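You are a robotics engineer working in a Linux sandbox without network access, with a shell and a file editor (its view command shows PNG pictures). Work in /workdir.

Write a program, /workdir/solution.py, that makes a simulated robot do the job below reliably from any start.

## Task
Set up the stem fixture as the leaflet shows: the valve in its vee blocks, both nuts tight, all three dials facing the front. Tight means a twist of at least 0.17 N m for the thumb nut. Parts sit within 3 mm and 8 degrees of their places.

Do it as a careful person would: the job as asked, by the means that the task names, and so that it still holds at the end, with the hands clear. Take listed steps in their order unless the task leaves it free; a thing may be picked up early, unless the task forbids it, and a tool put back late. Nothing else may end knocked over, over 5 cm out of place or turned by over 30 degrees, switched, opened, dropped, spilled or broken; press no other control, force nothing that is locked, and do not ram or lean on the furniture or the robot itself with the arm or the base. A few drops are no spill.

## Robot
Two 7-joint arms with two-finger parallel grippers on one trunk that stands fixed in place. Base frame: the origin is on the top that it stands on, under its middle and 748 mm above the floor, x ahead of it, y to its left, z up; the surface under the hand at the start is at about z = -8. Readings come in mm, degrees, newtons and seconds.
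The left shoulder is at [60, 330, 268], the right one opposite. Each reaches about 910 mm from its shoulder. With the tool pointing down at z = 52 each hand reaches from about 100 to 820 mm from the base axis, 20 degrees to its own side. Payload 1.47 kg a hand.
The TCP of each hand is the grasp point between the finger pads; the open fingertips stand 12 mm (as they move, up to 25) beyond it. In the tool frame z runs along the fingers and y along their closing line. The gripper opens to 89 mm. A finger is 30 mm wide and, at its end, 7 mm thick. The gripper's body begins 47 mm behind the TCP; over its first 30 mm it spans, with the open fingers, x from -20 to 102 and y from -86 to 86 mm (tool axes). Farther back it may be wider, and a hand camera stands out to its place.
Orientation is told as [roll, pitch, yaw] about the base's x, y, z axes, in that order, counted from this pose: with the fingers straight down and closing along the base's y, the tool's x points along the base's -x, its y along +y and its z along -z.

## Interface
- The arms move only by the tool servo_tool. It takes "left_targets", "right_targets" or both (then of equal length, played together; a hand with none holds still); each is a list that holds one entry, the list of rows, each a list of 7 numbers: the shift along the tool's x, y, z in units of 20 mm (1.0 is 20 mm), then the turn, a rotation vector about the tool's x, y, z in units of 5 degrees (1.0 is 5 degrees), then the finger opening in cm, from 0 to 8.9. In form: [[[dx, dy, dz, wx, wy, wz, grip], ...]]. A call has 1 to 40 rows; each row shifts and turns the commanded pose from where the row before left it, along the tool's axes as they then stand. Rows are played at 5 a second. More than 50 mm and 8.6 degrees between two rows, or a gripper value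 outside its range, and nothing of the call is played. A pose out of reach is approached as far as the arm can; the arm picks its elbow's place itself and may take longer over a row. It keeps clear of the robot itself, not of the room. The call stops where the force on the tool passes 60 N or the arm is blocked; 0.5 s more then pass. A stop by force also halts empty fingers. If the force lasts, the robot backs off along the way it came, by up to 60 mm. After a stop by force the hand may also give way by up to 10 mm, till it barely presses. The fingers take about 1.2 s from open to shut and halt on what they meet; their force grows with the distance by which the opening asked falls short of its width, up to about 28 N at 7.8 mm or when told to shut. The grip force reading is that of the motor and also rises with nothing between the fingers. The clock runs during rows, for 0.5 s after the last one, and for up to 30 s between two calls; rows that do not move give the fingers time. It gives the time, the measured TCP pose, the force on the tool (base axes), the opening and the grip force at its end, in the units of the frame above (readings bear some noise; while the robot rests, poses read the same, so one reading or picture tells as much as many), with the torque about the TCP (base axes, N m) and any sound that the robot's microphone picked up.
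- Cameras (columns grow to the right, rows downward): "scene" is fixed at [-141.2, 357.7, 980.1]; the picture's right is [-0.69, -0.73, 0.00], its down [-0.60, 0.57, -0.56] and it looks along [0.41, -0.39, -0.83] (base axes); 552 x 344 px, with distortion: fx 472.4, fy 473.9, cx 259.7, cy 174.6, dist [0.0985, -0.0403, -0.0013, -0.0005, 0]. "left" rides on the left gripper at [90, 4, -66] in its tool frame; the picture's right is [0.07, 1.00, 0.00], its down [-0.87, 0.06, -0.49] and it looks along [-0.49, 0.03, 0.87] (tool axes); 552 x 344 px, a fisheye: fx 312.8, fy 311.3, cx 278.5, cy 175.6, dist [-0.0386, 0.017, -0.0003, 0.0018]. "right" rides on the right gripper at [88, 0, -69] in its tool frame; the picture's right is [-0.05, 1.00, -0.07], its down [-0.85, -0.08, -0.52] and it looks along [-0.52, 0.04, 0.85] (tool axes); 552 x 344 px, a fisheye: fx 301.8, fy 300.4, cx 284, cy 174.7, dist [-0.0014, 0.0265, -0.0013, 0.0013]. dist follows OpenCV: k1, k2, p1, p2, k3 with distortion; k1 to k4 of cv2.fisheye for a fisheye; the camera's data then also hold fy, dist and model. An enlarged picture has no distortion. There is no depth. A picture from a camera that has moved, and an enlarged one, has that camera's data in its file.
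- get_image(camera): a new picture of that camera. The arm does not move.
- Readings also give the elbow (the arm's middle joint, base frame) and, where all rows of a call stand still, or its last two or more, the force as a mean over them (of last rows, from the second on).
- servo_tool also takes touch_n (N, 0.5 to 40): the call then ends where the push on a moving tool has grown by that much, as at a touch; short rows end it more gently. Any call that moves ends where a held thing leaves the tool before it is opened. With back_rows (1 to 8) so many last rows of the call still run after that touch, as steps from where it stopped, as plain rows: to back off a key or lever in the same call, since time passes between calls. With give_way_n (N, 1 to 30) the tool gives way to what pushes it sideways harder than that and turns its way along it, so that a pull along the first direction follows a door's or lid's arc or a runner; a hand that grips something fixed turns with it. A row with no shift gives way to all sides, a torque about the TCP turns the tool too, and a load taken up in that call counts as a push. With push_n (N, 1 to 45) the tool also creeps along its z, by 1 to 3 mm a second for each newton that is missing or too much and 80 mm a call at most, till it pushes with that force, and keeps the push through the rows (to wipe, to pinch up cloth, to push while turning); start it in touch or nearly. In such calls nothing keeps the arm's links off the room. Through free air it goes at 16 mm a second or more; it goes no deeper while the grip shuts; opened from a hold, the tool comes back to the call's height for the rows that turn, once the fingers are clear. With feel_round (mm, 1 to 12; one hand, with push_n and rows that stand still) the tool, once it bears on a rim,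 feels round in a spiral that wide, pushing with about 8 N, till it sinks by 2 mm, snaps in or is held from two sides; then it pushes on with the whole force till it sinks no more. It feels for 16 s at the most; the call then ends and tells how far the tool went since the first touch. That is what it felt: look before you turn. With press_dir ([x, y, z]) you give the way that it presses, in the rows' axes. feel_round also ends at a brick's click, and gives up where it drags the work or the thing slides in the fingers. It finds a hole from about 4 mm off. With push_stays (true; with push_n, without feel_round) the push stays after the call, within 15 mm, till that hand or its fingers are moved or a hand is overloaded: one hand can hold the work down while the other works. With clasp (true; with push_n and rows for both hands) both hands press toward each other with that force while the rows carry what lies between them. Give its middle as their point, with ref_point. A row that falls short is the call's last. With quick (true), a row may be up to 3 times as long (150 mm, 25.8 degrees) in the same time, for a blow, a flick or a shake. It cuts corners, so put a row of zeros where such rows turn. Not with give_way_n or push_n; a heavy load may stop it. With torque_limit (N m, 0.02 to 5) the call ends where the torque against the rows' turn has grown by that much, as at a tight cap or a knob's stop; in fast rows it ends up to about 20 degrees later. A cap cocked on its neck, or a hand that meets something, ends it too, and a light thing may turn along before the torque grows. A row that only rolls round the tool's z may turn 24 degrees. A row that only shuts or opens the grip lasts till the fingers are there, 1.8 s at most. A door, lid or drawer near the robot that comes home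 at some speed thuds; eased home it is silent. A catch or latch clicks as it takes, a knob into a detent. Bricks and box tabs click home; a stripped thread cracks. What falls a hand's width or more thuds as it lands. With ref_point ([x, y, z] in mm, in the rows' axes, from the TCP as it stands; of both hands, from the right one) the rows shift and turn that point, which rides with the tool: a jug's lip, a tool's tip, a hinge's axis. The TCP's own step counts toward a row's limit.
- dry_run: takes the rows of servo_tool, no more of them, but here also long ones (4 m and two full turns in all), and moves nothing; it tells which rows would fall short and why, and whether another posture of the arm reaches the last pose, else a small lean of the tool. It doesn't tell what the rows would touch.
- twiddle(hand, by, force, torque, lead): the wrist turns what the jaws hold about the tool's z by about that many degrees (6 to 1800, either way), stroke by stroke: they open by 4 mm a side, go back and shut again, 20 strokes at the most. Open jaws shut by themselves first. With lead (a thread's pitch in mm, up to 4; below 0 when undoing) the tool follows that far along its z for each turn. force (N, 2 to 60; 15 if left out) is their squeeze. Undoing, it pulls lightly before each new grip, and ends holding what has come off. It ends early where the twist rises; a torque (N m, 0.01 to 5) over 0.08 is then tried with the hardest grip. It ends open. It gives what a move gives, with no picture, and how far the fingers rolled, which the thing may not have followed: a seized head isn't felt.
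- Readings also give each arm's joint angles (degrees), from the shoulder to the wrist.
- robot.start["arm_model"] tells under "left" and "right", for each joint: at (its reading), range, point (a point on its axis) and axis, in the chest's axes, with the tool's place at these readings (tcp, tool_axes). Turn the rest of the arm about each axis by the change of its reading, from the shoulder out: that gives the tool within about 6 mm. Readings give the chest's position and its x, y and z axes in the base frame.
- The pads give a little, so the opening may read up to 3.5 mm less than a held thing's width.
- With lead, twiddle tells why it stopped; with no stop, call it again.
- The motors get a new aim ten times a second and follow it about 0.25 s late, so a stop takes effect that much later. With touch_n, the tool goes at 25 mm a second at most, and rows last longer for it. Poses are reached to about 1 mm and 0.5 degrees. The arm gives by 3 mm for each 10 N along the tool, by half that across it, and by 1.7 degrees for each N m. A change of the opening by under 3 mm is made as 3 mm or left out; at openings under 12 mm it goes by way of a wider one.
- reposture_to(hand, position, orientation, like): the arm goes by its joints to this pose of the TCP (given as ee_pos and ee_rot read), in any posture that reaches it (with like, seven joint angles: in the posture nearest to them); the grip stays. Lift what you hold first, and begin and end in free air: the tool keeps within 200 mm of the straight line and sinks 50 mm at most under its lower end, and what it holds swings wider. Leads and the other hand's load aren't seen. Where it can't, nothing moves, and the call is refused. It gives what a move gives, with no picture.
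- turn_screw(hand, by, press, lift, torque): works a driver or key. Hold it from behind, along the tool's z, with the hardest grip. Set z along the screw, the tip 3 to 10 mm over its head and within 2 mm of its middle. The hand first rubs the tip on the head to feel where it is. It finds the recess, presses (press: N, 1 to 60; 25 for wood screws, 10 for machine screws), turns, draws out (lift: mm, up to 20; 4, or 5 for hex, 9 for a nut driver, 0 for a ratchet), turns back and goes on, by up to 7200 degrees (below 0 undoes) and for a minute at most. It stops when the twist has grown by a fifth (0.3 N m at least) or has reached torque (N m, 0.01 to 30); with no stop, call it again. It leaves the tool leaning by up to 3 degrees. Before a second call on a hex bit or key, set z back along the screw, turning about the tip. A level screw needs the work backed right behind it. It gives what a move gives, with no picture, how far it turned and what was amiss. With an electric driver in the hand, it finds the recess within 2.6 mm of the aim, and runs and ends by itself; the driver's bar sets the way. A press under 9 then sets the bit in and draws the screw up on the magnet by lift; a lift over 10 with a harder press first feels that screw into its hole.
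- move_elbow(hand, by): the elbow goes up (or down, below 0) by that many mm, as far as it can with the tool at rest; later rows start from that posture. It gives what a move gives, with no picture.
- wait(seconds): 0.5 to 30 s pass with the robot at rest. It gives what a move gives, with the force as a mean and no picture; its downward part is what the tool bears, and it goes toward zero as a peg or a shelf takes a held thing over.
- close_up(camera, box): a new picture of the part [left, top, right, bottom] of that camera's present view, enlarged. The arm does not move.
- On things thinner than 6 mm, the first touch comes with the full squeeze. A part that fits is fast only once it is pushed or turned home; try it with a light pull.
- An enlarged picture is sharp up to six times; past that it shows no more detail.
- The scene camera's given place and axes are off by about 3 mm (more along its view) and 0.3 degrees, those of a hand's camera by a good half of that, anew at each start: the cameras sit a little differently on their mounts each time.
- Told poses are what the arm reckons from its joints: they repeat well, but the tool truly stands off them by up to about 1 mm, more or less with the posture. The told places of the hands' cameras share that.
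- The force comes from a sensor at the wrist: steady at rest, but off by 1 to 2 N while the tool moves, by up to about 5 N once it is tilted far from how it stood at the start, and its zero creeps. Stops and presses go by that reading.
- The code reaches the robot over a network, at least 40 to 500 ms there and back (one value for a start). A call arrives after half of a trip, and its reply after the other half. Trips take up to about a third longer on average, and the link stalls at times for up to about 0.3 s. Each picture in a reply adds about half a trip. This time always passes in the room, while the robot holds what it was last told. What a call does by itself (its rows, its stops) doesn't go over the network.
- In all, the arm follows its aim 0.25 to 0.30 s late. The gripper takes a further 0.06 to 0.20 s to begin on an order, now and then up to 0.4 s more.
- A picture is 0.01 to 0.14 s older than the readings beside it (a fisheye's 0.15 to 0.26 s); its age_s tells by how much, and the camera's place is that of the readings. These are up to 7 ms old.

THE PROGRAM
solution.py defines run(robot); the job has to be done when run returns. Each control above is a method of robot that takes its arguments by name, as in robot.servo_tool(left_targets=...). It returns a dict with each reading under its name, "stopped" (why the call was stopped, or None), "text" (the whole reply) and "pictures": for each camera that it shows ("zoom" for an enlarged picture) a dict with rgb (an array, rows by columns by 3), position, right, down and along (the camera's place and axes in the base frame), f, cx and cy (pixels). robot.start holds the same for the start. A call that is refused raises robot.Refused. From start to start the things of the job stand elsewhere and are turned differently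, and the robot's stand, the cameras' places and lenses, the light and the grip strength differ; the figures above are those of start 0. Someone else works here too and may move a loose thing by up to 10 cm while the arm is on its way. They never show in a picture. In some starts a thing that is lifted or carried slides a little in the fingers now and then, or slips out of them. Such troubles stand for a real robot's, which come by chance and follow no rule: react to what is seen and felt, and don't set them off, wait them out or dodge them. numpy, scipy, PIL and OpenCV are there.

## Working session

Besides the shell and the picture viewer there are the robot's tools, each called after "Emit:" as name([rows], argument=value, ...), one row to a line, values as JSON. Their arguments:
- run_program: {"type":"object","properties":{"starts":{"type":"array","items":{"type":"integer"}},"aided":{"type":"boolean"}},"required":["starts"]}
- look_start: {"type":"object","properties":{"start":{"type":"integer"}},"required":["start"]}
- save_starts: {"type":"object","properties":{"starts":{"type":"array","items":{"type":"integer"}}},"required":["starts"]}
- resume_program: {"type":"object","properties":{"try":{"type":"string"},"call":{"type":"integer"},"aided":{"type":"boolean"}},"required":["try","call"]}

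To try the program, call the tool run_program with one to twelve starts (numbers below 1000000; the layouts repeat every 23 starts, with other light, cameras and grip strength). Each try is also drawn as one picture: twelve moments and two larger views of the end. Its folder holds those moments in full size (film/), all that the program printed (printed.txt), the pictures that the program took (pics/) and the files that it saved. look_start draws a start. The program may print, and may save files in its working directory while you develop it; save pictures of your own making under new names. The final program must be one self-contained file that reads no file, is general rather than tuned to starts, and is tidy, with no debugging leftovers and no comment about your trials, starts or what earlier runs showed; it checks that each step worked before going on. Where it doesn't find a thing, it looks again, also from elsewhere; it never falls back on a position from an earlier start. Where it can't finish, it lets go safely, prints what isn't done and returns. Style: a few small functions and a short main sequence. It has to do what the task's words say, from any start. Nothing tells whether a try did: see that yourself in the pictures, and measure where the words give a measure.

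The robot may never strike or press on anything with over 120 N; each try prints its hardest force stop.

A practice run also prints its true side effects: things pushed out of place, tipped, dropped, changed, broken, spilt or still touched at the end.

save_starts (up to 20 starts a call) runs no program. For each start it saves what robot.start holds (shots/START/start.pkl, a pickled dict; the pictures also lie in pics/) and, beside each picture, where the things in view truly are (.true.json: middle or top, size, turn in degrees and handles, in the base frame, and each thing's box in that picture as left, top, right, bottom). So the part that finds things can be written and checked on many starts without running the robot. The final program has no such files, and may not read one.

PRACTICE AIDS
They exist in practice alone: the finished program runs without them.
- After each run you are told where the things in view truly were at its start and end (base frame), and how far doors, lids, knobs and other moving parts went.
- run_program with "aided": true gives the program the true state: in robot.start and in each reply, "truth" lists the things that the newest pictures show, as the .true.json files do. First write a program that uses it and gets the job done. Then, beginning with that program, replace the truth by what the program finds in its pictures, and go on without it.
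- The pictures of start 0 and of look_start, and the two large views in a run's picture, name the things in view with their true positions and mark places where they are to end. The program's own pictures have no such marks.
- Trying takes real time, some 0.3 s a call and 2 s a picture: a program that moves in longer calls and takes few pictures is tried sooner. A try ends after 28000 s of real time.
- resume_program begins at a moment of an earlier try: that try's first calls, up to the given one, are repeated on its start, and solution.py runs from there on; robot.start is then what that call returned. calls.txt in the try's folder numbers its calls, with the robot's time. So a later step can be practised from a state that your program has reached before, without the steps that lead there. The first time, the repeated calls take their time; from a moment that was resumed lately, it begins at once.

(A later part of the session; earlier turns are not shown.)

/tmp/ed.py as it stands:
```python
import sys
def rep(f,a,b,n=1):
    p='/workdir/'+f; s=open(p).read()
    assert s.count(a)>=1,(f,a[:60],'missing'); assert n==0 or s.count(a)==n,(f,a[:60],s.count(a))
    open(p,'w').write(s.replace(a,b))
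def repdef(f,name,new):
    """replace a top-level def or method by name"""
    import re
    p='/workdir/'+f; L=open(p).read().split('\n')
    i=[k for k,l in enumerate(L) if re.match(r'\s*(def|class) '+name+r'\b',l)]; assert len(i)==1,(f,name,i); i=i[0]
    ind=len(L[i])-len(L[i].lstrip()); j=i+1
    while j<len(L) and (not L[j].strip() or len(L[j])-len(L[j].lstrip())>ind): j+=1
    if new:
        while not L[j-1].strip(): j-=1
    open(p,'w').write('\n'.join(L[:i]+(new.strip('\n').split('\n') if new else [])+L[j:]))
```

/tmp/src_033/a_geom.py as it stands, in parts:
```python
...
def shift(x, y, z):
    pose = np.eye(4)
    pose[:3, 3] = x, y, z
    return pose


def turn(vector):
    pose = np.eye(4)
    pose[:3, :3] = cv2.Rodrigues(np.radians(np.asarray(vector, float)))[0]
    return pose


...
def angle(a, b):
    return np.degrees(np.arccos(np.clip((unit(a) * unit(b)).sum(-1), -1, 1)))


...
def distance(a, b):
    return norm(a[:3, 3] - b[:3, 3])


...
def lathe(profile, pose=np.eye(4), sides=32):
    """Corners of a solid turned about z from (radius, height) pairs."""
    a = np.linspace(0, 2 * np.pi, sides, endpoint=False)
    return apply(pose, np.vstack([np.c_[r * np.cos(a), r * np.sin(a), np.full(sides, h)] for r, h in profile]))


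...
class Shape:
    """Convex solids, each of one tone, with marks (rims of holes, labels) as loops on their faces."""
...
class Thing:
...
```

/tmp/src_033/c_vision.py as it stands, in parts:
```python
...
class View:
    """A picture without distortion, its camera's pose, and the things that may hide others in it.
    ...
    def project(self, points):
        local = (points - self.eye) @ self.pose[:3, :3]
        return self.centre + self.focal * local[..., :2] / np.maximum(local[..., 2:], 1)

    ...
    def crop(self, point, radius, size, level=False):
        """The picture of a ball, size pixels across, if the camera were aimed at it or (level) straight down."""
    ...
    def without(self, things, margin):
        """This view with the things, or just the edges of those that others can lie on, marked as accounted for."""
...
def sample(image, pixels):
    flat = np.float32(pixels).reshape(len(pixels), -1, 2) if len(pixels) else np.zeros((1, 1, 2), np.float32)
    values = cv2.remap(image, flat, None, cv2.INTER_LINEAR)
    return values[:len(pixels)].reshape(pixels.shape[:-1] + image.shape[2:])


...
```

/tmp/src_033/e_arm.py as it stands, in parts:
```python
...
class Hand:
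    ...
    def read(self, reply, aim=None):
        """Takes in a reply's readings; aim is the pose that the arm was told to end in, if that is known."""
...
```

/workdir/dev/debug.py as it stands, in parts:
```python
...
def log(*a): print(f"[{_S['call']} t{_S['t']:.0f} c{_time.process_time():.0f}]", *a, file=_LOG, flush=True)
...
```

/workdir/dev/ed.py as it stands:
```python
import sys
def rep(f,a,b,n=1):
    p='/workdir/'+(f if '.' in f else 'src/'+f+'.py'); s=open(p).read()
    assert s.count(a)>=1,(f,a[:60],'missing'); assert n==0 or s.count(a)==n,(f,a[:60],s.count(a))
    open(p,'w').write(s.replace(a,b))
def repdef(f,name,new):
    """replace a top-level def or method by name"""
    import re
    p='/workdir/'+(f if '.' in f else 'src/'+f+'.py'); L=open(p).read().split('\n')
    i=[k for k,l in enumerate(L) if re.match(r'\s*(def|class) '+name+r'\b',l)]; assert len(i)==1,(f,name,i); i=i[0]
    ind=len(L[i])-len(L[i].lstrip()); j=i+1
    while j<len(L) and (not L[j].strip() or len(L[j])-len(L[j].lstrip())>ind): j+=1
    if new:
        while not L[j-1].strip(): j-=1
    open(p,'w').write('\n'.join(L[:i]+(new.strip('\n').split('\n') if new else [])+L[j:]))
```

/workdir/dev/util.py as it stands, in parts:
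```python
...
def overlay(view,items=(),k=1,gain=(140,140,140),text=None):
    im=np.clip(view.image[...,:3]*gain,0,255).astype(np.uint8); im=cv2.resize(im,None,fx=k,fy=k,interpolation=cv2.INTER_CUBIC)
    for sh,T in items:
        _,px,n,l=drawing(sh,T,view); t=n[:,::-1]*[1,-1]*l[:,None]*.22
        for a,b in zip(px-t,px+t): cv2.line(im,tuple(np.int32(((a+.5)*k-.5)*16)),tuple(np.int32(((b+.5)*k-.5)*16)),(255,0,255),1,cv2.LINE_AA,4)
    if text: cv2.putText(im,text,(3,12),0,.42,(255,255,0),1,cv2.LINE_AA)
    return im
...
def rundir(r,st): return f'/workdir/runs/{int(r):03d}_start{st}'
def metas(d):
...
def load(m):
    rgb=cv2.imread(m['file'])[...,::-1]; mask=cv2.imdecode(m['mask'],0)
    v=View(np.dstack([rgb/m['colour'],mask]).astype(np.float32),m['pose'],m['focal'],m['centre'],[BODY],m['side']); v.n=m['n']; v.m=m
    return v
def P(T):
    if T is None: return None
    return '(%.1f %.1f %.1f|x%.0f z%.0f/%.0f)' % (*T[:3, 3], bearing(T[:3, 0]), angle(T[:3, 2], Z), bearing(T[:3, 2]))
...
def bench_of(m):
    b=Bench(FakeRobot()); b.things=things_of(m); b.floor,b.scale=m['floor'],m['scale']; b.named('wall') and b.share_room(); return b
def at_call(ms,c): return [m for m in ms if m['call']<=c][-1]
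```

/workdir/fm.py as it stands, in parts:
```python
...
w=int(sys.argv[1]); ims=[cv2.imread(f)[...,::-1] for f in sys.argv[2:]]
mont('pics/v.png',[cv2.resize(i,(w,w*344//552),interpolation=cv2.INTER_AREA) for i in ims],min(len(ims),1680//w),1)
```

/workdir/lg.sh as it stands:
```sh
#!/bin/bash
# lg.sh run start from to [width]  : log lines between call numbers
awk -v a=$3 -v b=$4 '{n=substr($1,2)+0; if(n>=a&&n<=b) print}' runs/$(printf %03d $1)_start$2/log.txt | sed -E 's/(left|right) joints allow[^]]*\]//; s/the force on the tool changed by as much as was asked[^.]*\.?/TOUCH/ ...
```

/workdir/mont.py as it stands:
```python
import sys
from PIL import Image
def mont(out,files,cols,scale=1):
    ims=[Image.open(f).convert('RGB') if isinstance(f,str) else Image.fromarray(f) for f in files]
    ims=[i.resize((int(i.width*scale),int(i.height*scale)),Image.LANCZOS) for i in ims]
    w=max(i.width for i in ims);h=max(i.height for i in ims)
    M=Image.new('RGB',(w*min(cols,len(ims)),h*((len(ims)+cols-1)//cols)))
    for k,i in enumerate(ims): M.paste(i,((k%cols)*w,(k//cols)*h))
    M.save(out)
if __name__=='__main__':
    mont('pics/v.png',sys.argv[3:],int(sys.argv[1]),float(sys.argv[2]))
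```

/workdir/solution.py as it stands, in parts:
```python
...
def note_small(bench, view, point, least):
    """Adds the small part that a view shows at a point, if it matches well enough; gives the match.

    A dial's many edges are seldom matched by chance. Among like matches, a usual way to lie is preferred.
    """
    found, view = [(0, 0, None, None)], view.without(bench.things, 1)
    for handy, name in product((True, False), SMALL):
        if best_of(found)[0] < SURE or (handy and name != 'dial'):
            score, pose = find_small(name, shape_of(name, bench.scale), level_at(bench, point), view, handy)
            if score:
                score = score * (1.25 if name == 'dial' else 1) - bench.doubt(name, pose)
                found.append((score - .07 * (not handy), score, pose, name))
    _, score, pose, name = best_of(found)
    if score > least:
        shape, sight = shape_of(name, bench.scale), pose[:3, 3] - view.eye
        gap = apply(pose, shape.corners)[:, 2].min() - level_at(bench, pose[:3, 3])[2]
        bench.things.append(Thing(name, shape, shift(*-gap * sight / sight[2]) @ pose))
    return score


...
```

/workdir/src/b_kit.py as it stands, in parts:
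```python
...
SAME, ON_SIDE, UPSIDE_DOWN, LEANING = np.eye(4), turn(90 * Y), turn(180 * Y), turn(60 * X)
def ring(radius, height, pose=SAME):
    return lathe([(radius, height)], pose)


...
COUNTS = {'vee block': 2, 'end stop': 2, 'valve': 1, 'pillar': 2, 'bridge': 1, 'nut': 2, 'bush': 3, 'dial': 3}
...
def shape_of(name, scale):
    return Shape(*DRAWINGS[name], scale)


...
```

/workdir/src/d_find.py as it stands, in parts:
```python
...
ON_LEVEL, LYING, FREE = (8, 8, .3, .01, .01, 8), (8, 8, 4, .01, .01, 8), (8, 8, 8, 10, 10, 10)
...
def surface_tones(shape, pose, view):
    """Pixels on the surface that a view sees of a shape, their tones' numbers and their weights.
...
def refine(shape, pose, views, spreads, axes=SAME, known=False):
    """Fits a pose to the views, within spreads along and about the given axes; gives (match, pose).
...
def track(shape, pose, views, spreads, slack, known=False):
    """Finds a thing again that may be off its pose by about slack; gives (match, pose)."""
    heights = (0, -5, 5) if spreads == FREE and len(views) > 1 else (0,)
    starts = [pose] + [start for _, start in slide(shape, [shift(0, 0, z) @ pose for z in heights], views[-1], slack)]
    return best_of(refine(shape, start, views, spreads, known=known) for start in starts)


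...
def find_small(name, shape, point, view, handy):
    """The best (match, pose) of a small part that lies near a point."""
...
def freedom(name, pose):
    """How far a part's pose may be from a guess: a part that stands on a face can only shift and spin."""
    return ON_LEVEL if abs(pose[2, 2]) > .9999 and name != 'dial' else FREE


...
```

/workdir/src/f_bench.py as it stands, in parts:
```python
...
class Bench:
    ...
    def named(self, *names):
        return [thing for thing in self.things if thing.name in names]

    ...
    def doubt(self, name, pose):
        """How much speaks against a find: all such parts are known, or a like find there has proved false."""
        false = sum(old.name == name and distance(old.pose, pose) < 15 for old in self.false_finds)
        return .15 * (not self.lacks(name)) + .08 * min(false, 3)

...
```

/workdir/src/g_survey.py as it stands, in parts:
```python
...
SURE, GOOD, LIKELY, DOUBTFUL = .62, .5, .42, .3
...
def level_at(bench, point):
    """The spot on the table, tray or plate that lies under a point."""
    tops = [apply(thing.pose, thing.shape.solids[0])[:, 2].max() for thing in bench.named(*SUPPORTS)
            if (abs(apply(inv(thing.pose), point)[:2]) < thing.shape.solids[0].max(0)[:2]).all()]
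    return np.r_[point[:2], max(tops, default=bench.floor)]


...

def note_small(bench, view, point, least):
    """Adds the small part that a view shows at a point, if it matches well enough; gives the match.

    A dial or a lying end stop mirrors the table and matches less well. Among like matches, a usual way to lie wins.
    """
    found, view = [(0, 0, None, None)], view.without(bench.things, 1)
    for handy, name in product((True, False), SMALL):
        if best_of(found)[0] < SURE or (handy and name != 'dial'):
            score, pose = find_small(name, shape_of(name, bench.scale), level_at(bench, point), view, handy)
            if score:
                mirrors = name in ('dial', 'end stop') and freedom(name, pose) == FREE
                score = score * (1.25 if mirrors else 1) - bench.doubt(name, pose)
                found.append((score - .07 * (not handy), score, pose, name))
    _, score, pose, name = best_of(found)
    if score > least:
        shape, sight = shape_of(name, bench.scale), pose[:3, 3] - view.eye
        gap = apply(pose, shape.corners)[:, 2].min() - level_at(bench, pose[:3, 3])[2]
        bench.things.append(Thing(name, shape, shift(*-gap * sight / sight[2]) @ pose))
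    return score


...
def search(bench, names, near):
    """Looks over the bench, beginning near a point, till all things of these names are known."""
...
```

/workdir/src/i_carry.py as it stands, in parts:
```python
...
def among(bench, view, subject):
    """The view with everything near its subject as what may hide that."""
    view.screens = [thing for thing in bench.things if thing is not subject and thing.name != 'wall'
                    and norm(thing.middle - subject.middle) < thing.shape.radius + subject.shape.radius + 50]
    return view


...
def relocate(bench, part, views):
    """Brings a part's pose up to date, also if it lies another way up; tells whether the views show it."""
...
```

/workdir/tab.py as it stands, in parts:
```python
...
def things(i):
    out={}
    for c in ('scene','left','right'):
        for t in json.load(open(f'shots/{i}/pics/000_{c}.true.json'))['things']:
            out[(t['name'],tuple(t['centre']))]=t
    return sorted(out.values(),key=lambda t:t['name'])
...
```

```bash
cd /workdir && cat > /tmp/tes4.py <<'E'
exec(open('/workdir/dev/util.py').read())
cases=pickle.load(open('/tmp/es_cases.pkl','rb')); cnt={}; o=[]
for d,m,T in cases:
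    cnt[d]=cnt.get(d,0)+1
    if cnt[d]>6 or '016_' in d or m['n'] in (65,93): continue
    b=bench_of(m); b.things=[t for t in b.things if t.name not in COUNTS or norm(t.middle-T[:3,3])>15]; n=len(b.things)
    s=note_small(b,load(m),T[:3,3]+[6,4,8],LIKELY); t=b.things[-1]
    o.append(f"{d.split('start')[-1]}/{m['n']} {s:.2f} "+(f"{t.name[:3]} {distance(t.pose,T):.0f} {angle(t.pose[:3,2],T[:3,2]):.0f}" if len(b.things)>n else '-'))
print('; '.join(o))
ms=metas(rundir(36,600)); T=shift(451.4,-10.5,8.5)@turn(35*Z)@ON_SIDE
for ns in ((73,74),(68,73),(101,136),(73,101,136)):
  for fl in (SAME,UPSIDE_DOWN):
    b=bench_of(ms[68]); t=Thing('end stop',shape_of('end stop',b.scale),shift(1,-1,0)@T@fl); b.things.append(t)
    vs=[among(b,load(ms[n]),t) for n in ns]; print(ns,relocate(b,t,vs),P(t.pose),round(refine(t.shape,t.pose,vs,FREE)[0],2))
OLD=([('steel', lathe([(9.4, -18.65), (9.4, 17.5), (8.3, 18.65)]))],[ring(9.4, z * side, pose) for z, side, pose in ((5.9, 1, SAME), (7.3, -1, UPSIDE_DOWN))]+ [ring(5.3, 18.65, UPSIDE_DOWN)])
rows=[];bad=[]
for d in sorted(glob.glob('runs/03[36]*/views.pkl'))+sorted(glob.glob('runs/026*/views.pkl')):
    ms=metas(os.path.dirname(d)); k=0
    for m in ms[:80]:
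        if m['scale']==1 or 'file' not in m: continue
        b=None
        for n,T,f in m['things']:
            if n!='end stop' or T[2,2]<.9999: continue
            if angle(T[:3,3]-m['pose'][:3,3],m['pose'][:3,2])>6 or m['focal']/distance(m['pose'],T)<2.5: continue
            b=bench_of(m); t=min(b.named(n),key=lambda t:distance(t.pose,T)); v=among(b,load(m),t)
            s0,p0=track(Shape(*OLD,b.scale),T,[v],ON_LEVEL,10,f); s1,p1=track(t.shape,T,[v],ON_LEVEL,10,f)
            if max(s0,s1)<.35: continue
            rows.append((f,s0,s1,distance(p0,p1)))
            if not f:
                b.things.remove(t); note_small(b,load(m),T[:3,3],GOOD); u=b.things[-1]
                if u.name!=n or distance(u.pose,T)>3 or abs(u.pose[2,2])<.99: bad.append((d,m['n'],u.name,P(u.pose)))
rows=np.array(rows,float)
for f in (0,1):
    r=rows[rows[:,0]==f]; print(f,len(r),'mean',r.mean(0)[1:],'min',r.min(0)[1:],'max',r.max(0)[1:])
print(bad)
E
python3 /tmp/tes4.py
```

```text
2/45 0.69 end 1 6; 2/59 0.69 end 0 4; 2/63 0.67 end 1 1; 2/82 0.71 end 1 2; 2/85 0.72 end 0 4; 3/66 0.79 end 1 1; 3/67 0.76 end 2 2; 3/68 0.82 end 1 1; 3/69 0.81 end 2 0; 3/58 0.52 end 2 175; 59/55 0.76 end 1 0; 59/56 0.57 end 0 2; 59/57 0.73 end 1 1; 59/58 0.79 end 1 1; 61/95 0.66 end 0 1; 61/100 0.70 end 0 0; 61/101 0.65 end 1 4; 61/102 0.64 end 0 1; 68/67 0.67 end 1 1; 68/71 0.55 end 3 2; 68/72 0.70 end 0 1; 68/73 0.74 end 0 0; 68/61 0.38 -; 68/62 0.60 end 0 1; 600/68 0.56 end 1 1; 600/69 0.55 end 1 0; 600/73 0.44 nut 7 91; 600/74 0.44 nut 9 91; 600/101 0.47 nut 7 91; 600/136 0.58 end 1 4
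(73, 74) True (451.5 -10.5 8.8|x17 z89/35) 0.52
(73, 74) True (451.5 -10.5 8.8|x17 z89/35) 0.52
(68, 73) True (452.0 -10.2 7.1|x-2 z88/35) 0.46
(68, 73) True (452.0 -10.2 7.1|x-2 z88/35) 0.46
(101, 136) True (451.8 -10.3 8.8|x126 z90/34) 0.5
(101, 136) True (451.8 -10.3 8.8|x126 z90/34) 0.5
(73, 101, 136) True (451.6 -10.5 9.2|x5 z88/34) 0.51
(73, 101, 136) True (451.6 -10.5 9.2|x5 z88/34) 0.51
0 93 mean [0.65 0.68 0.13] min [0.5  0.49 0.  ] max [0.78 0.81 0.76]
1 9 mean [0.61 0.61 0.19] min [0.29 0.45 0.  ] max [0.7  0.7  0.36]
[('runs/033_start172/views.pkl', 53, 'dial', '(531.2 -158.8 6.6|x-128 z93/142)'), ('runs/033_start242/views.pkl', 64, 'vee block', '(307.0 -266.2 28.3|x85 z0/-81)'), ('runs/033_start242/views.pkl', 69, 'vee block', '(307.0 -266.2 28.3|x85 z0/-81)'), ('runs/033_start244/views.pkl', 61, 'dial', '(462.3 -21.0 15.0|x-150 z74/-136)'), ('runs/033_start244/views.pkl', 64, 'dial', '(462.3 -21.0 15.0|x-150 z74/-136)'), ('runs/033_start245/views.pkl', 41, 'nut', '(166.2 486.6 -3.0|x0 z0/9)'), ('runs/033_start245/views.pkl', 44, 'end stop', '(291.8 218.8 27.3|x-77 z0/83)'), ('runs/033_start356/views.pkl', 45, 'bush', '(871.8 -208.6 6.5|x2 z0/138)'), ('runs/033_start402/views.pkl', 41, 'nut', '(218.3 -47.5 4.3|x-1 z0/93)'), ('runs/033_start402/views.pkl', 44, 'end stop', '(499.5 -32.6 34.4|x-34 z0/-5)'), ('runs/033_start517/views.pkl', 40, 'nut', '(217.6 -47.7 4.1|x-1 z0/-5)'), ('runs/036_start243/views.pkl', 55, 'nut', '(425.3 484.1 0.0|x-1 z0/127)'), ('runs/036_start243/views.pkl', 58, 'nut', '(425.3 484.1 0.0|x-1 z0/127)'), ('runs/036_start246/views.pkl', 47, 'dial', '(82.4 -39.9 5.3|x24 z92/-66)'), ('runs/036_start246/views.pkl', 49, 'dial', '(82.4 -39.9 5.3|x24 z92/-66)'), ('runs/036_start246/views.pkl', 50, 'dial', '(82.4 -39.9 5.3|x24 z92/-66)'), ('runs/036_start246/views.pkl',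 52, 'dial', '(82.4 -39.9 5.3|x24 z92/-66)'), ('runs/036_start247/views.pkl', 41, 'end stop', '(153.9 433.9 13.1|x-1 z0/-7)'), ('runs/036_start247/views.pkl', 44, 'nut', '(269.0 436.3 1.6|x0 z0/39)'), ('runs/036_start248/views.pkl', 42, 'dial', '(172.4 -412.9 5.4|x-100 z94/170)'), ('runs/036_start248/views.pkl', 45, 'end stop', '(309.4 -85.7 32.7|x-61 z0/34)'), ('runs/036_start249/views.pkl', 45, 'bush', '(307.9 -254.8 8.6|x-0 z0/112)'), ('runs/036_start249/views.pkl', 48, 'bush', '(307.9 -254.8 8.6|x-0 z0/112)'), ('runs/036_start250/views.pkl', 44, 'dial', '(461.3 -218.2 0.8|x-116 z95/154)'), ('runs/036_start250/views.pkl', 45, 'dial', '(461.3 -218.2 0.8|x-116 z95/154)'), ('runs/036_start250/views.pkl', 46, 'dial', '(461.3 -218.2 0.8|x-116 z95/154)'), ('runs/036_start250/views.pkl', 48, 'dial', '(461.3 -218.2 0.8|x-116 z95/154)'), ('runs/036_start251/views.pkl', 40, 'nut', '(413.7 208.3 2.1|x-1 z0/6)'), ('runs/036_start252/views.pkl', 59, 'pillar', '(65.4 -41.4 18.1|x0 z0/-49)'), ('runs/036_start598/views.pkl', 40, 'dial', '(417.8 -534.4 1.8|x-164 z93/106)'), ('runs/036_start598/views.pkl', 43, 'dial', '(417.8 -534.4 1.8|x-164 z93/106)'), ('runs/036_start599/views.pkl', 44, 'nut', '(241.9 399.2 -2.8|x1 z0/-166)'), ('runs/036_start599/views.pkl', 45, 'nut', '(241.9 399.2 -2.8|x1 z0/-166)'), ('runs/036_start599/views.pkl', 47, 'nut', '(241.9 399.2 -2.8|x1 z0/-166)'), ('runs/026_start26/views.pkl', 49, 'dial', '(145.3 -303.7 17.6|x-101 z73/-68)'), ('runs/026_start44/views.pkl', 49, 'bridge', '(615.5 151.9 0.5|x127 z0/175)'), ('runs/026_start48/views.pkl', 50, 'nut', '(452.3 141.8 5.1|x3 z0/162)'), ('runs/026_start48/views.pkl', 53, 'nut', '(452.3 141.8 5.1|x3 z0/162)'), ('runs/026_start52/views.pkl', 57, 'bush', '(501.6 -213.3 0.8|x-180 z180/-107)'), ('runs/026_start53/views.pkl',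 49, 'bridge', '(444.3 262.8 2.1|x108 z0/-72)'), ('runs/026_start54/views.pkl', 55, 'bush', '(389.2 -228.7 4.3|x1 z0/141)'), ('runs/026_start56/views.pkl', 49, 'end stop', '(43.3 141.2 12.5|x-1 z0/-20)'), ('runs/026_start56/views.pkl', 50, 'pillar', '(229.0 231.1 18.8|x-0 z0/-165)'), ('runs/026_start56/views.pkl', 52, 'pillar', '(229.0 231.1 18.8|x-0 z0/-165)'), ('runs/026_start57/views.pkl', 59, 'bush', '(716.1 39.7 6.4|x-1 z0/-162)'), ('runs/026_start58/views.pkl', 60, 'vee block', '(314.4 -181.2 28.1|x85 z0/-74)'), ('runs/026_start58/views.pkl', 63, 'vee block', '(314.4 -181.2 28.1|x85 z0/-74)'), ('runs/026_start59/views.pkl', 51, 'bridge', '(101.8 506.0 -1.2|x92 z0/29)'), ('runs/026_start60/views.pkl', 50, 'bush', '(407.2 57.7 6.1|x0 z0/107)'), ('runs/026_start60/views.pkl', 53, 'bush', '(407.2 57.7 6.1|x0 z0/107)')]
```

```bash
cd /workdir && cat > /tmp/tes5.py <<'E'
exec(open('/workdir/dev/util.py').read())
OLD=([('steel', lathe([(9.4, -18.65), (9.4, 17.5), (8.3, 18.65)]))],[ring(9.4, z * side, pose) for z, side, pose in ((5.9, 1, SAME), (7.3, -1, UPSIDE_DOWN))]+ [ring(5.3, 18.65, UPSIDE_DOWN)])
rows=[]
for d in sorted(glob.glob('runs/03[36]*/views.pkl'))+sorted(glob.glob('runs/026*/views.pkl')):
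    ms=metas(os.path.dirname(d)); full=[m for m in ms if sum(n in COUNTS for n,_,_ in m['things'])>=16]
    if not full: continue
    for m in ms[12:70]:
        if 'file' not in m: continue
        for n,T,f in full[0]['things']:
            if n!='end stop': continue
            if angle(T[:3,3]-m['pose'][:3,3],m['pose'][:3,2])>6 or m['focal']/distance(m['pose'],T)<2.5: continue
            b=bench_of(full[0]); t=min(b.named(n),key=lambda t:distance(t.pose,T)); b.things.remove(t); v=load(m); w=v.without(b.things,1); pt=level_at(b,T[:3,3])
            s0,p0=find_small(n,Shape(*OLD,b.scale),pt,w,True); s1,p1=find_small(n,t.shape,pt,w,True); s2,_=find_small(n,t.shape,pt,w,False)
            k=len(b.things); s=note_small(b,v,T[:3,3],GOOD); u=b.things[-1]
            res=0 if len(b.things)==k else 1 if u.name==n and u.pose[2,2]>.99 else 2
            rows.append((distance(m['pose'],T),s0,s1,s2,s,res))
rows=np.array(rows,float)
for r in (rows[rows[:,0]<220],rows[rows[:,0]>=220]):
    print(len(r),'mean',r.mean(0),'min',r.min(0),'max',r.max(0),np.bincount(r[:,5].astype(int))); print(r[r[:,5]!=1][:8])
E
python3 /tmp/tes5.py
```

```text
45 mean [163.46   0.58   0.61   0.32   0.61   0.87] min [149.95   0.     0.     0.     0.     0.  ] max [176.     0.78   0.8    0.5    0.8    1.  ] [ 6 39]
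[[168.78   0.42   0.48   0.16   0.48   0.  ]
 [172.6    0.4    0.47   0.15   0.47   0.  ]
 [168.24   0.32   0.37   0.14   0.37   0.  ]
 [157.76   0.24   0.26   0.25   0.26   0.  ]
 [176.     0.25   0.32   0.2    0.32   0.  ]
 [161.44   0.     0.     0.     0.     0.  ]]
20 mean [450.24   0.08   0.08   0.04   0.08   0.1 ] min [254.62   0.     0.     0.     0.     0.  ] max [480.07   0.58   0.58   0.31   0.58   1.  ] [18  2]
[[443.22   0.     0.     0.     0.     0.  ]
 [443.22   0.     0.     0.     0.     0.  ]
 [443.22   0.     0.     0.     0.     0.  ]
 [443.22   0.     0.     0.     0.     0.  ]
 [443.22   0.     0.     0.     0.     0.  ]
 [443.22   0.     0.     0.     0.     0.  ]
 [443.22   0.     0.     0.     0.     0.  ]
 [443.22   0.     0.     0.     0.     0.  ]]
```

```bash
cd /workdir && python3 - <<'E'
s=open('/tmp/tes5.py').read()
s=s.replace("if angle(T[:3,3]-m['pose'][:3,3],m['pose'][:3,2])>6 or","if norm(View(None,m['pose'],m['focal'],m['centre']).project(T[:3,3])-276)>70 or m['n']>full[0]['n'] or")
open('/tmp/tes5.py','w').write(s.replace("for r in (rows[rows[:,0]<220],rows[rows[:,0]>=220]):","for r in (rows,):"))
E
python3 /tmp/tes5.py
```

```text
61 mean [432.18   0.57   0.57   0.31   0.57   0.87] min [244.27   0.42   0.3    0.19   0.3    0.  ] max [564.35   0.72   0.7    0.49   0.7    1.  ] [ 8 53]
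[[465.58   0.45   0.31   0.26   0.31   0.  ]
 [465.58   0.45   0.3    0.25   0.3    0.  ]
 [249.41   0.49   0.49   0.31   0.49   0.  ]
 [247.98   0.42   0.42   0.23   0.42   0.  ]
 [244.77   0.47   0.47   0.27   0.47   0.  ]
 [474.97   0.46   0.5    0.31   0.5    0.  ]
 [502.48   0.45   0.5    0.23   0.5    0.  ]
 [479.13   0.49   0.46   0.35   0.46   0.  ]]
```

```bash
cd /workdir && cat > /tmp/tes6.py <<'E'
exec(open('/workdir/dev/util.py').read())
import re
out=[]
for d in sorted(glob.glob('runs/03[236]*/views.pkl'))+sorted(glob.glob('runs/02[5-9]*/views.pkl')):
    d=os.path.dirname(d); ms=metas(d)
    stops=np.array([T[:3,3] for m in ms for n,T,f in m['things'] if n=='end stop'])
    if not len(stops): continue
    for l in open(d+'/log.txt'):
        g=re.search(r'\] small end stop (\w+) +\[ *([0-9.]+) \(([-0-9. ]+)\|(.*?)\)',l)
        if g:
            p=np.array(g[3].split(),float)
            if norm(stops-p,axis=1).min()>12:
                c=int(l[1:].split()[0]); m=ms[min(len(ms)-1,at_call(ms,max(c,ms[0]['call']))['n']+1)]
                near=min(((norm(T[:3,3]-p),n) for n,T,f in m['things']))
                out.append((float(g[2]),g[1],d[6:],c,near[1],round(near[0])))
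out.sort(reverse=True); print(len(out)); print(out[:14])
E
python3 /tmp/tes6.py
```

```text
0
[]
```

```bash
cd /workdir && grep -m2 "small end stop" runs/036_start600/log.txt | cut -c1-150; grep -n "small" dev/x_trace.py | cut -c1-220
```

```text
[86 t118 c10]     small end stop True [0.56 (443.4 -39.0 14.6|x1 z0/-103)]
[105 t157 c18]     small end stop True [0.38 (352.8 194.5 14.6|x0 z0/157)]
1:trace('plan_shove','face_front','plan_move','confirm','lower','track','in_hand','work_home','touch_plate','measure_plate','note_small','paper_edge','free_spot','check_seat')
2:_fs=find_small
3:def find_small(name, shape, point, view, handy):
5:    if r[0]>.3: log('    small',name,handy,_show(r))
```

```bash
cd /workdir && sed -i 's/\\\] small end stop/\\] +small end stop/' /tmp/tes6.py && python3 /tmp/tes6.py
```

```text
236
[(0.63, 'False', '27_start68', 132, 'pillar', 6), (0.58, 'False', '27_start52', 107, 'pillar', 5), (0.55, 'True', '36_start252', 79, 'pillar', 6), (0.55, 'False', '33_start245', 85, 'pillar', 7), (0.53, 'False', '36_start252', 160, 'robot', 83), (0.52, 'False', '32_start356', 89, 'pillar', 6), (0.52, 'False', '27_start52', 102, 'nut', 47), (0.51, 'False', '32_start448', 93, 'pillar', 7), (0.51, 'False', '26_start52', 106, 'pillar', 7), (0.5, 'False', '33_start243', 2381, 'nut', 32), (0.49, 'False', '33_start356', 88, 'pillar', 6), (0.49, 'False', '32_start264', 119, 'valve', 125), (0.48, 'True', '36_start598', 79, 'pillar', 9), (0.48, 'True', '26_start44', 99, 'pillar', 6)]
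```

```bash
cd /workdir && cat > /tmp/tes7.py <<'E'
exec(open('/workdir/dev/util.py').read())
import re
out=[]
for d in sorted(glob.glob('runs/03[236]*/views.pkl'))+sorted(glob.glob('runs/02[5-9]*/views.pkl')):
    d=os.path.dirname(d); ms=metas(d)
    stops=np.array([T[:3,3] for m in ms for n,T,f in m['things'] if n=='end stop'])
    if not len(stops): continue
    hit=None;k=0
    for l in open(d+'/log.txt'):
        g=re.search(r'\] +small end stop (False) +\[ *([0-9.]+) \(([-0-9. ]+)\|(.*?)\)',l)
        if g and float(g[2])>.42 and norm(stops-np.array(g[3].split(),float),axis=1).min()>12: hit=float(g[2])
        g=re.search(r'note_small \[ *v(\d+) \[([-0-9. ]+)\]',l)
        if g:
            if hit and k<4: out.append((hit,d,ms[int(g[1])],np.array(g[2].split(),float))); k+=1
            hit=None
pickle.dump(out,open('/tmp/es_false.pkl','wb'))
res=[]
for hit,d,m,p in out:
    b=bench_of(m); w=load(m); w.screens=b.named('robot','leaflet'); w=w.without(b.things,1); pt=level_at(b,p)
    s,_=find_small('end stop',shape_of('end stop',b.scale),pt,w,False); s2,_=find_small('pillar',shape_of('pillar',b.scale),pt,w,True)
    res.append((round(float(s),2),hit,round(float(s2),2),d[6:].replace('start',''),m['n']))
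print(len(res),sorted(res,reverse=True)[:16])
E
python3 /tmp/tes7.py
```

```text
24 [(0.65, 0.63, 0.61, '27_68', 43), (0.6, 0.58, 0.58, '27_52', 35), (0.49, 0.55, 0.61, '33_245', 20), (0.48, 0.53, 0.49, '36_252', 49), (0.47, 0.52, 0.6, '32_356', 18), (0.46, 0.52, 0.44, '27_52', 33), (0.46, 0.51, 0.59, '32_448', 21), (0.46, 0.51, 0.52, '26_52', 34), (0.44, 0.49, 0.59, '33_356', 18), (0.44, 0.43, 0.04, '36_600', 69), (0.44, 0.43, 0.0, '36_600', 68), (0.43, 0.47, 0.59, '33_172', 19), (0.42, 0.49, 0.23, '32_264', 35), (0.42, 0.43, 0.61, '36_251', 30), (0.41, 0.46, 0.58, '36_248', 20), (0.4, 0.45, 0.0, '33_243', 155)]
```

```bash
cd /workdir && cat > /tmp/tes8.py <<'E'
exec(open('/workdir/dev/util.py').read())
out=sorted(pickle.load(open('/tmp/es_false.pkl','rb')),key=lambda o:-o[0]); ims=[]
for hit,d,m,p in out[:12]:
    b=bench_of(m); v=load(m); v.screens=b.named('robot','leaflet'); w=v.without(b.things,1); pt=level_at(b,p); sh=shape_of('end stop',b.scale)
    s,T=find_small('end stop',sh,pt,w,False)
    spots, tones, weights = surface_tones(sh, T, w); L=np.log(sample(w.image,spots)[:,:3]+.04).mean(1)
    ims.append(overlay(v.crop(T[:3,3],36,200),[(sh,T)],gain=(110,130,115),text=f"{d[6:].replace('start','')} {m['n']} {s:.2f} L{L@weights:.2f}"))
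mont('pics/v.png',ims,6,1); o=[]
for d,m,T in pickle.load(open('/tmp/es_cases.pkl','rb'))[::2]:
    w=load(m); spots, tones, weights = surface_tones(shape_of('end stop',m['scale']), T, w); L=np.log(sample(w.image,spots)[:,:3]+.04).mean(1); o.append(L@weights)
print(np.array(o))
E
python3 /tmp/tes8.py
```

```text
[ 0.03  0.18  0.06  0.07  0.15  0.23  0.09  0.2   0.15  0.13  0.22  0.25  0.08  0.18  0.21  0.03 -0.02 -0.06 -0.05 -0.14 -0.07  0.16 -0.04  0.17  0.19  0.04  0.11  0.05  0.23  0.22  0.16  0.03  0.03
 -0.09  0.05]
```

View /workdir/pics/v.png

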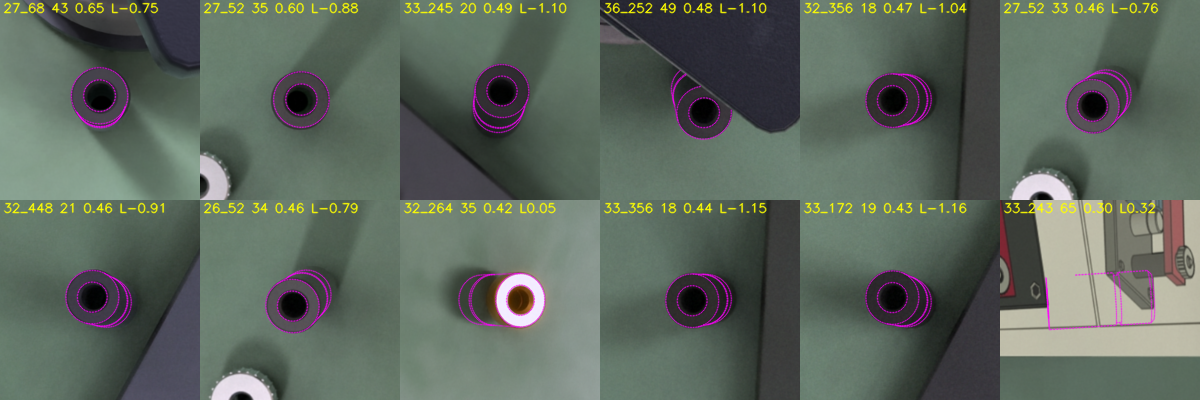

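```bash
cd /workdir && cat > /tmp/e.py <<'E'
exec(open('/workdir/dev/ed.py').read())
rep('g_survey','''    A dial or a lying end stop mirrors the table and matches less well. Among like matches, a usual way to lie wins.
''','''    Among like matches, a usual way to lie is preferred.
''')
rep('g_survey','''                mirrors = name in ('dial', 'end stop') and freedom(name, pose) == FREE
                score = score * (1.25 if mirrors else 1) - bench.doubt(name, pose)
''','''                score = score * credit(name, pose) - bench.doubt(name, pose)
''')
rep('g_survey','''def note_small(''','''def credit(name, pose):
    """How much a match counts: dials and lying end stops mirror the table; a pillar passes for an upturned stop."""
    if name == 'end stop':
        return np.interp(pose[2, 2], (-1, 0, 1), (.85, 1.25, 1))
    return 1.25 if name == 'dial' else 1


def note_small(''')
E
python3 /tmp/e.py; ./lg.sh 36 252 79 79 200 | grep small; cat > /tmp/tes9.py <<'E'
exec(open('/workdir/dev/util.py').read())
import re
n=0;diff=[]
for d in sorted(glob.glob('runs/03[36]*/views.pkl')):
    d=os.path.dirname(d); ms=metas(d); hit=False
    for l in open(d+'/log.txt'):
        if 'STEP' in l: break
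        if re.search(r'\] +small end stop',l): hit=True
        g=re.search(r'note_small \[ *v(\d+) \[([-0-9. ]+)\] ([0-9.]+)\] -> *([-0-9.]+)',l)
        if g:
            if hit:
                k=int(g[1]); m=ms[k]; b=bench_of(m); v=load(m); v.screens=b.named('robot','leaflet'); c=len(b.things)
                s=note_small(b,v,np.array(g[2].split(),float),float(g[3])); n+=1
                old=ms[k+1]['things'][-1][0] if len(ms[k+1]['things'])>len(m['things']) else None
                new=b.things[-1].name if len(b.things)>c else None
                if old!=new: diff.append(f'{d[6:]} v{k} {old} {g[4]} -> {new} {s:.2f}')
            hit=False
print(n,*diff,sep='\n')
E
python3 /tmp/tes9.py
```

```text
[79] small end stop True [0.55 (394.9 -226.4 10.6|x0 z0/-68)]
[79] small pillar True [0.72 (395.5 -227.4 16.9|x1 z0/55)]
[79] note_small [v17 [393.9 -226.8 9.9] 0.50] -> 0.72
97
33_start172 v31 end stop 0.54 -> None 0.37
33_start245 v22 None 0.41 -> end stop 0.56
33_start245 v25 end stop 0.43 -> None 0.42
33_start356 v30 None 0.48 -> end stop 0.51
36_start243 v35 pillar 0.50 -> None 0.45
36_start247 v31 None 0.49 -> end stop 0.55
36_start250 v22 None 0.46 -> end stop 0.50
36_start252 v33 None 0.50 -> end stop 0.53
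```

```bash
cd /workdir && sed -i 's/(.85, 1.25, 1))/(.85, 1.25, 1.1))/; s/dials and lying end stops mirror the table; a pillar passes for an upturned stop/dials and end stops mirror the table, but a pillar passes for an upturned stop/' src/g_survey.py && python3 build.py dev/x_trace.py && echo /workdir/runs/036_start600/ck545.pkl > resume.txt
```

```text
2067 lines
```

Emit:
resume_program(try="036_start600", call=545, aided=false)

```text
start 600: the program ran to its end; ended at 2661 s after 772 calls; force stops 0; side effects: none; picture: runs/037_start600/film.png
truly, at the start (base frame, mm): vee block middle [265.0, 102.0, 15.0], turned -81.0 degrees; end stop middle [443.0, -40.0, 17.0], turned 149.0 degrees; spacer pillar middle [353.0, 191.0, 24.0], turned -114.0 degrees; vee block middle [390.0, -44.0, 15.0], turned -34.0 degrees; end stop middle [162.0, 152.0, 17.0], turned 76.0 degrees; spacer pillar middle [133.0, 95.0, 24.0], turned -84.0 degrees; gauge bridge middle [483.0, 351.0, 4.0], turned 124.0 degrees; setting valve middle [233.0, -425.0, 27.0], turned -109.0 degrees; gauge bush middle [473.0, 13.0, 8.0], turned 29.0 degrees; dial gauge middle [401.0, -115.0, 12.0], turned 134.0 degrees; gauge bush middle [466.0, -435.0, 8.0], turned -171.0 degrees; dial gauge middle [485.0, -235.0, 7.0], turned -94.0 degrees; gauge bush middle [339.0, -323.0, 16.0], turned -98.0 degrees; dial gauge middle [395.0, -256.0, 7.0], turned -86.0 degrees; thumb nut middle [234.0, 194.0, 5.0], turned -94.0 degrees; thumb nut middle [454.0, 140.0, 5.0], turned 59.0 degrees
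truly, at the end (base frame, mm): vee block middle [313.0, -61.0, 34.0], turned -90.0 degrees; end stop middle [312.0, -178.0, 37.0], turned -176.0 degrees; spacer pillar middle [313.0, 3.0, 44.0], turned -174.0 degrees; vee block middle [312.0, -152.0, 34.0], turned -90.0 degrees; end stop middle [313.0, -24.0, 37.0], turned 47.0 degrees; spacer pillar middle [311.0, -217.0, 44.0], turned -67.0 degrees; gauge bridge middle [313.0, -106.0, 76.0], turned 89.0 degrees; setting valve middle [312.0, -101.0, 47.0], turned 0.0 degrees; gauge bush middle [312.0, -152.0, 81.0], turned 7.0 degrees; dial gauge middle [311.0, -152.0, 96.0], turned -91.0 degrees; gauge bush middle [314.0, -61.0, 81.0], turned -71.0 degrees; dial gauge middle [313.0, -106.0, 96.0], turned -91.0 degrees; gauge bush middle [313.0, -106.0, 81.0], turned -63.0 degrees; dial gauge middle [313.0, -61.0, 96.0], turned -91.0 degrees; thumb nut middle [311.0, -217.0, 89.0], turned 20.0 degrees; thumb nut middle [313.0, 4.0, 89.0], turned 157.0 degrees
cpu 179 wall 1835 pics 109 MB 258
```

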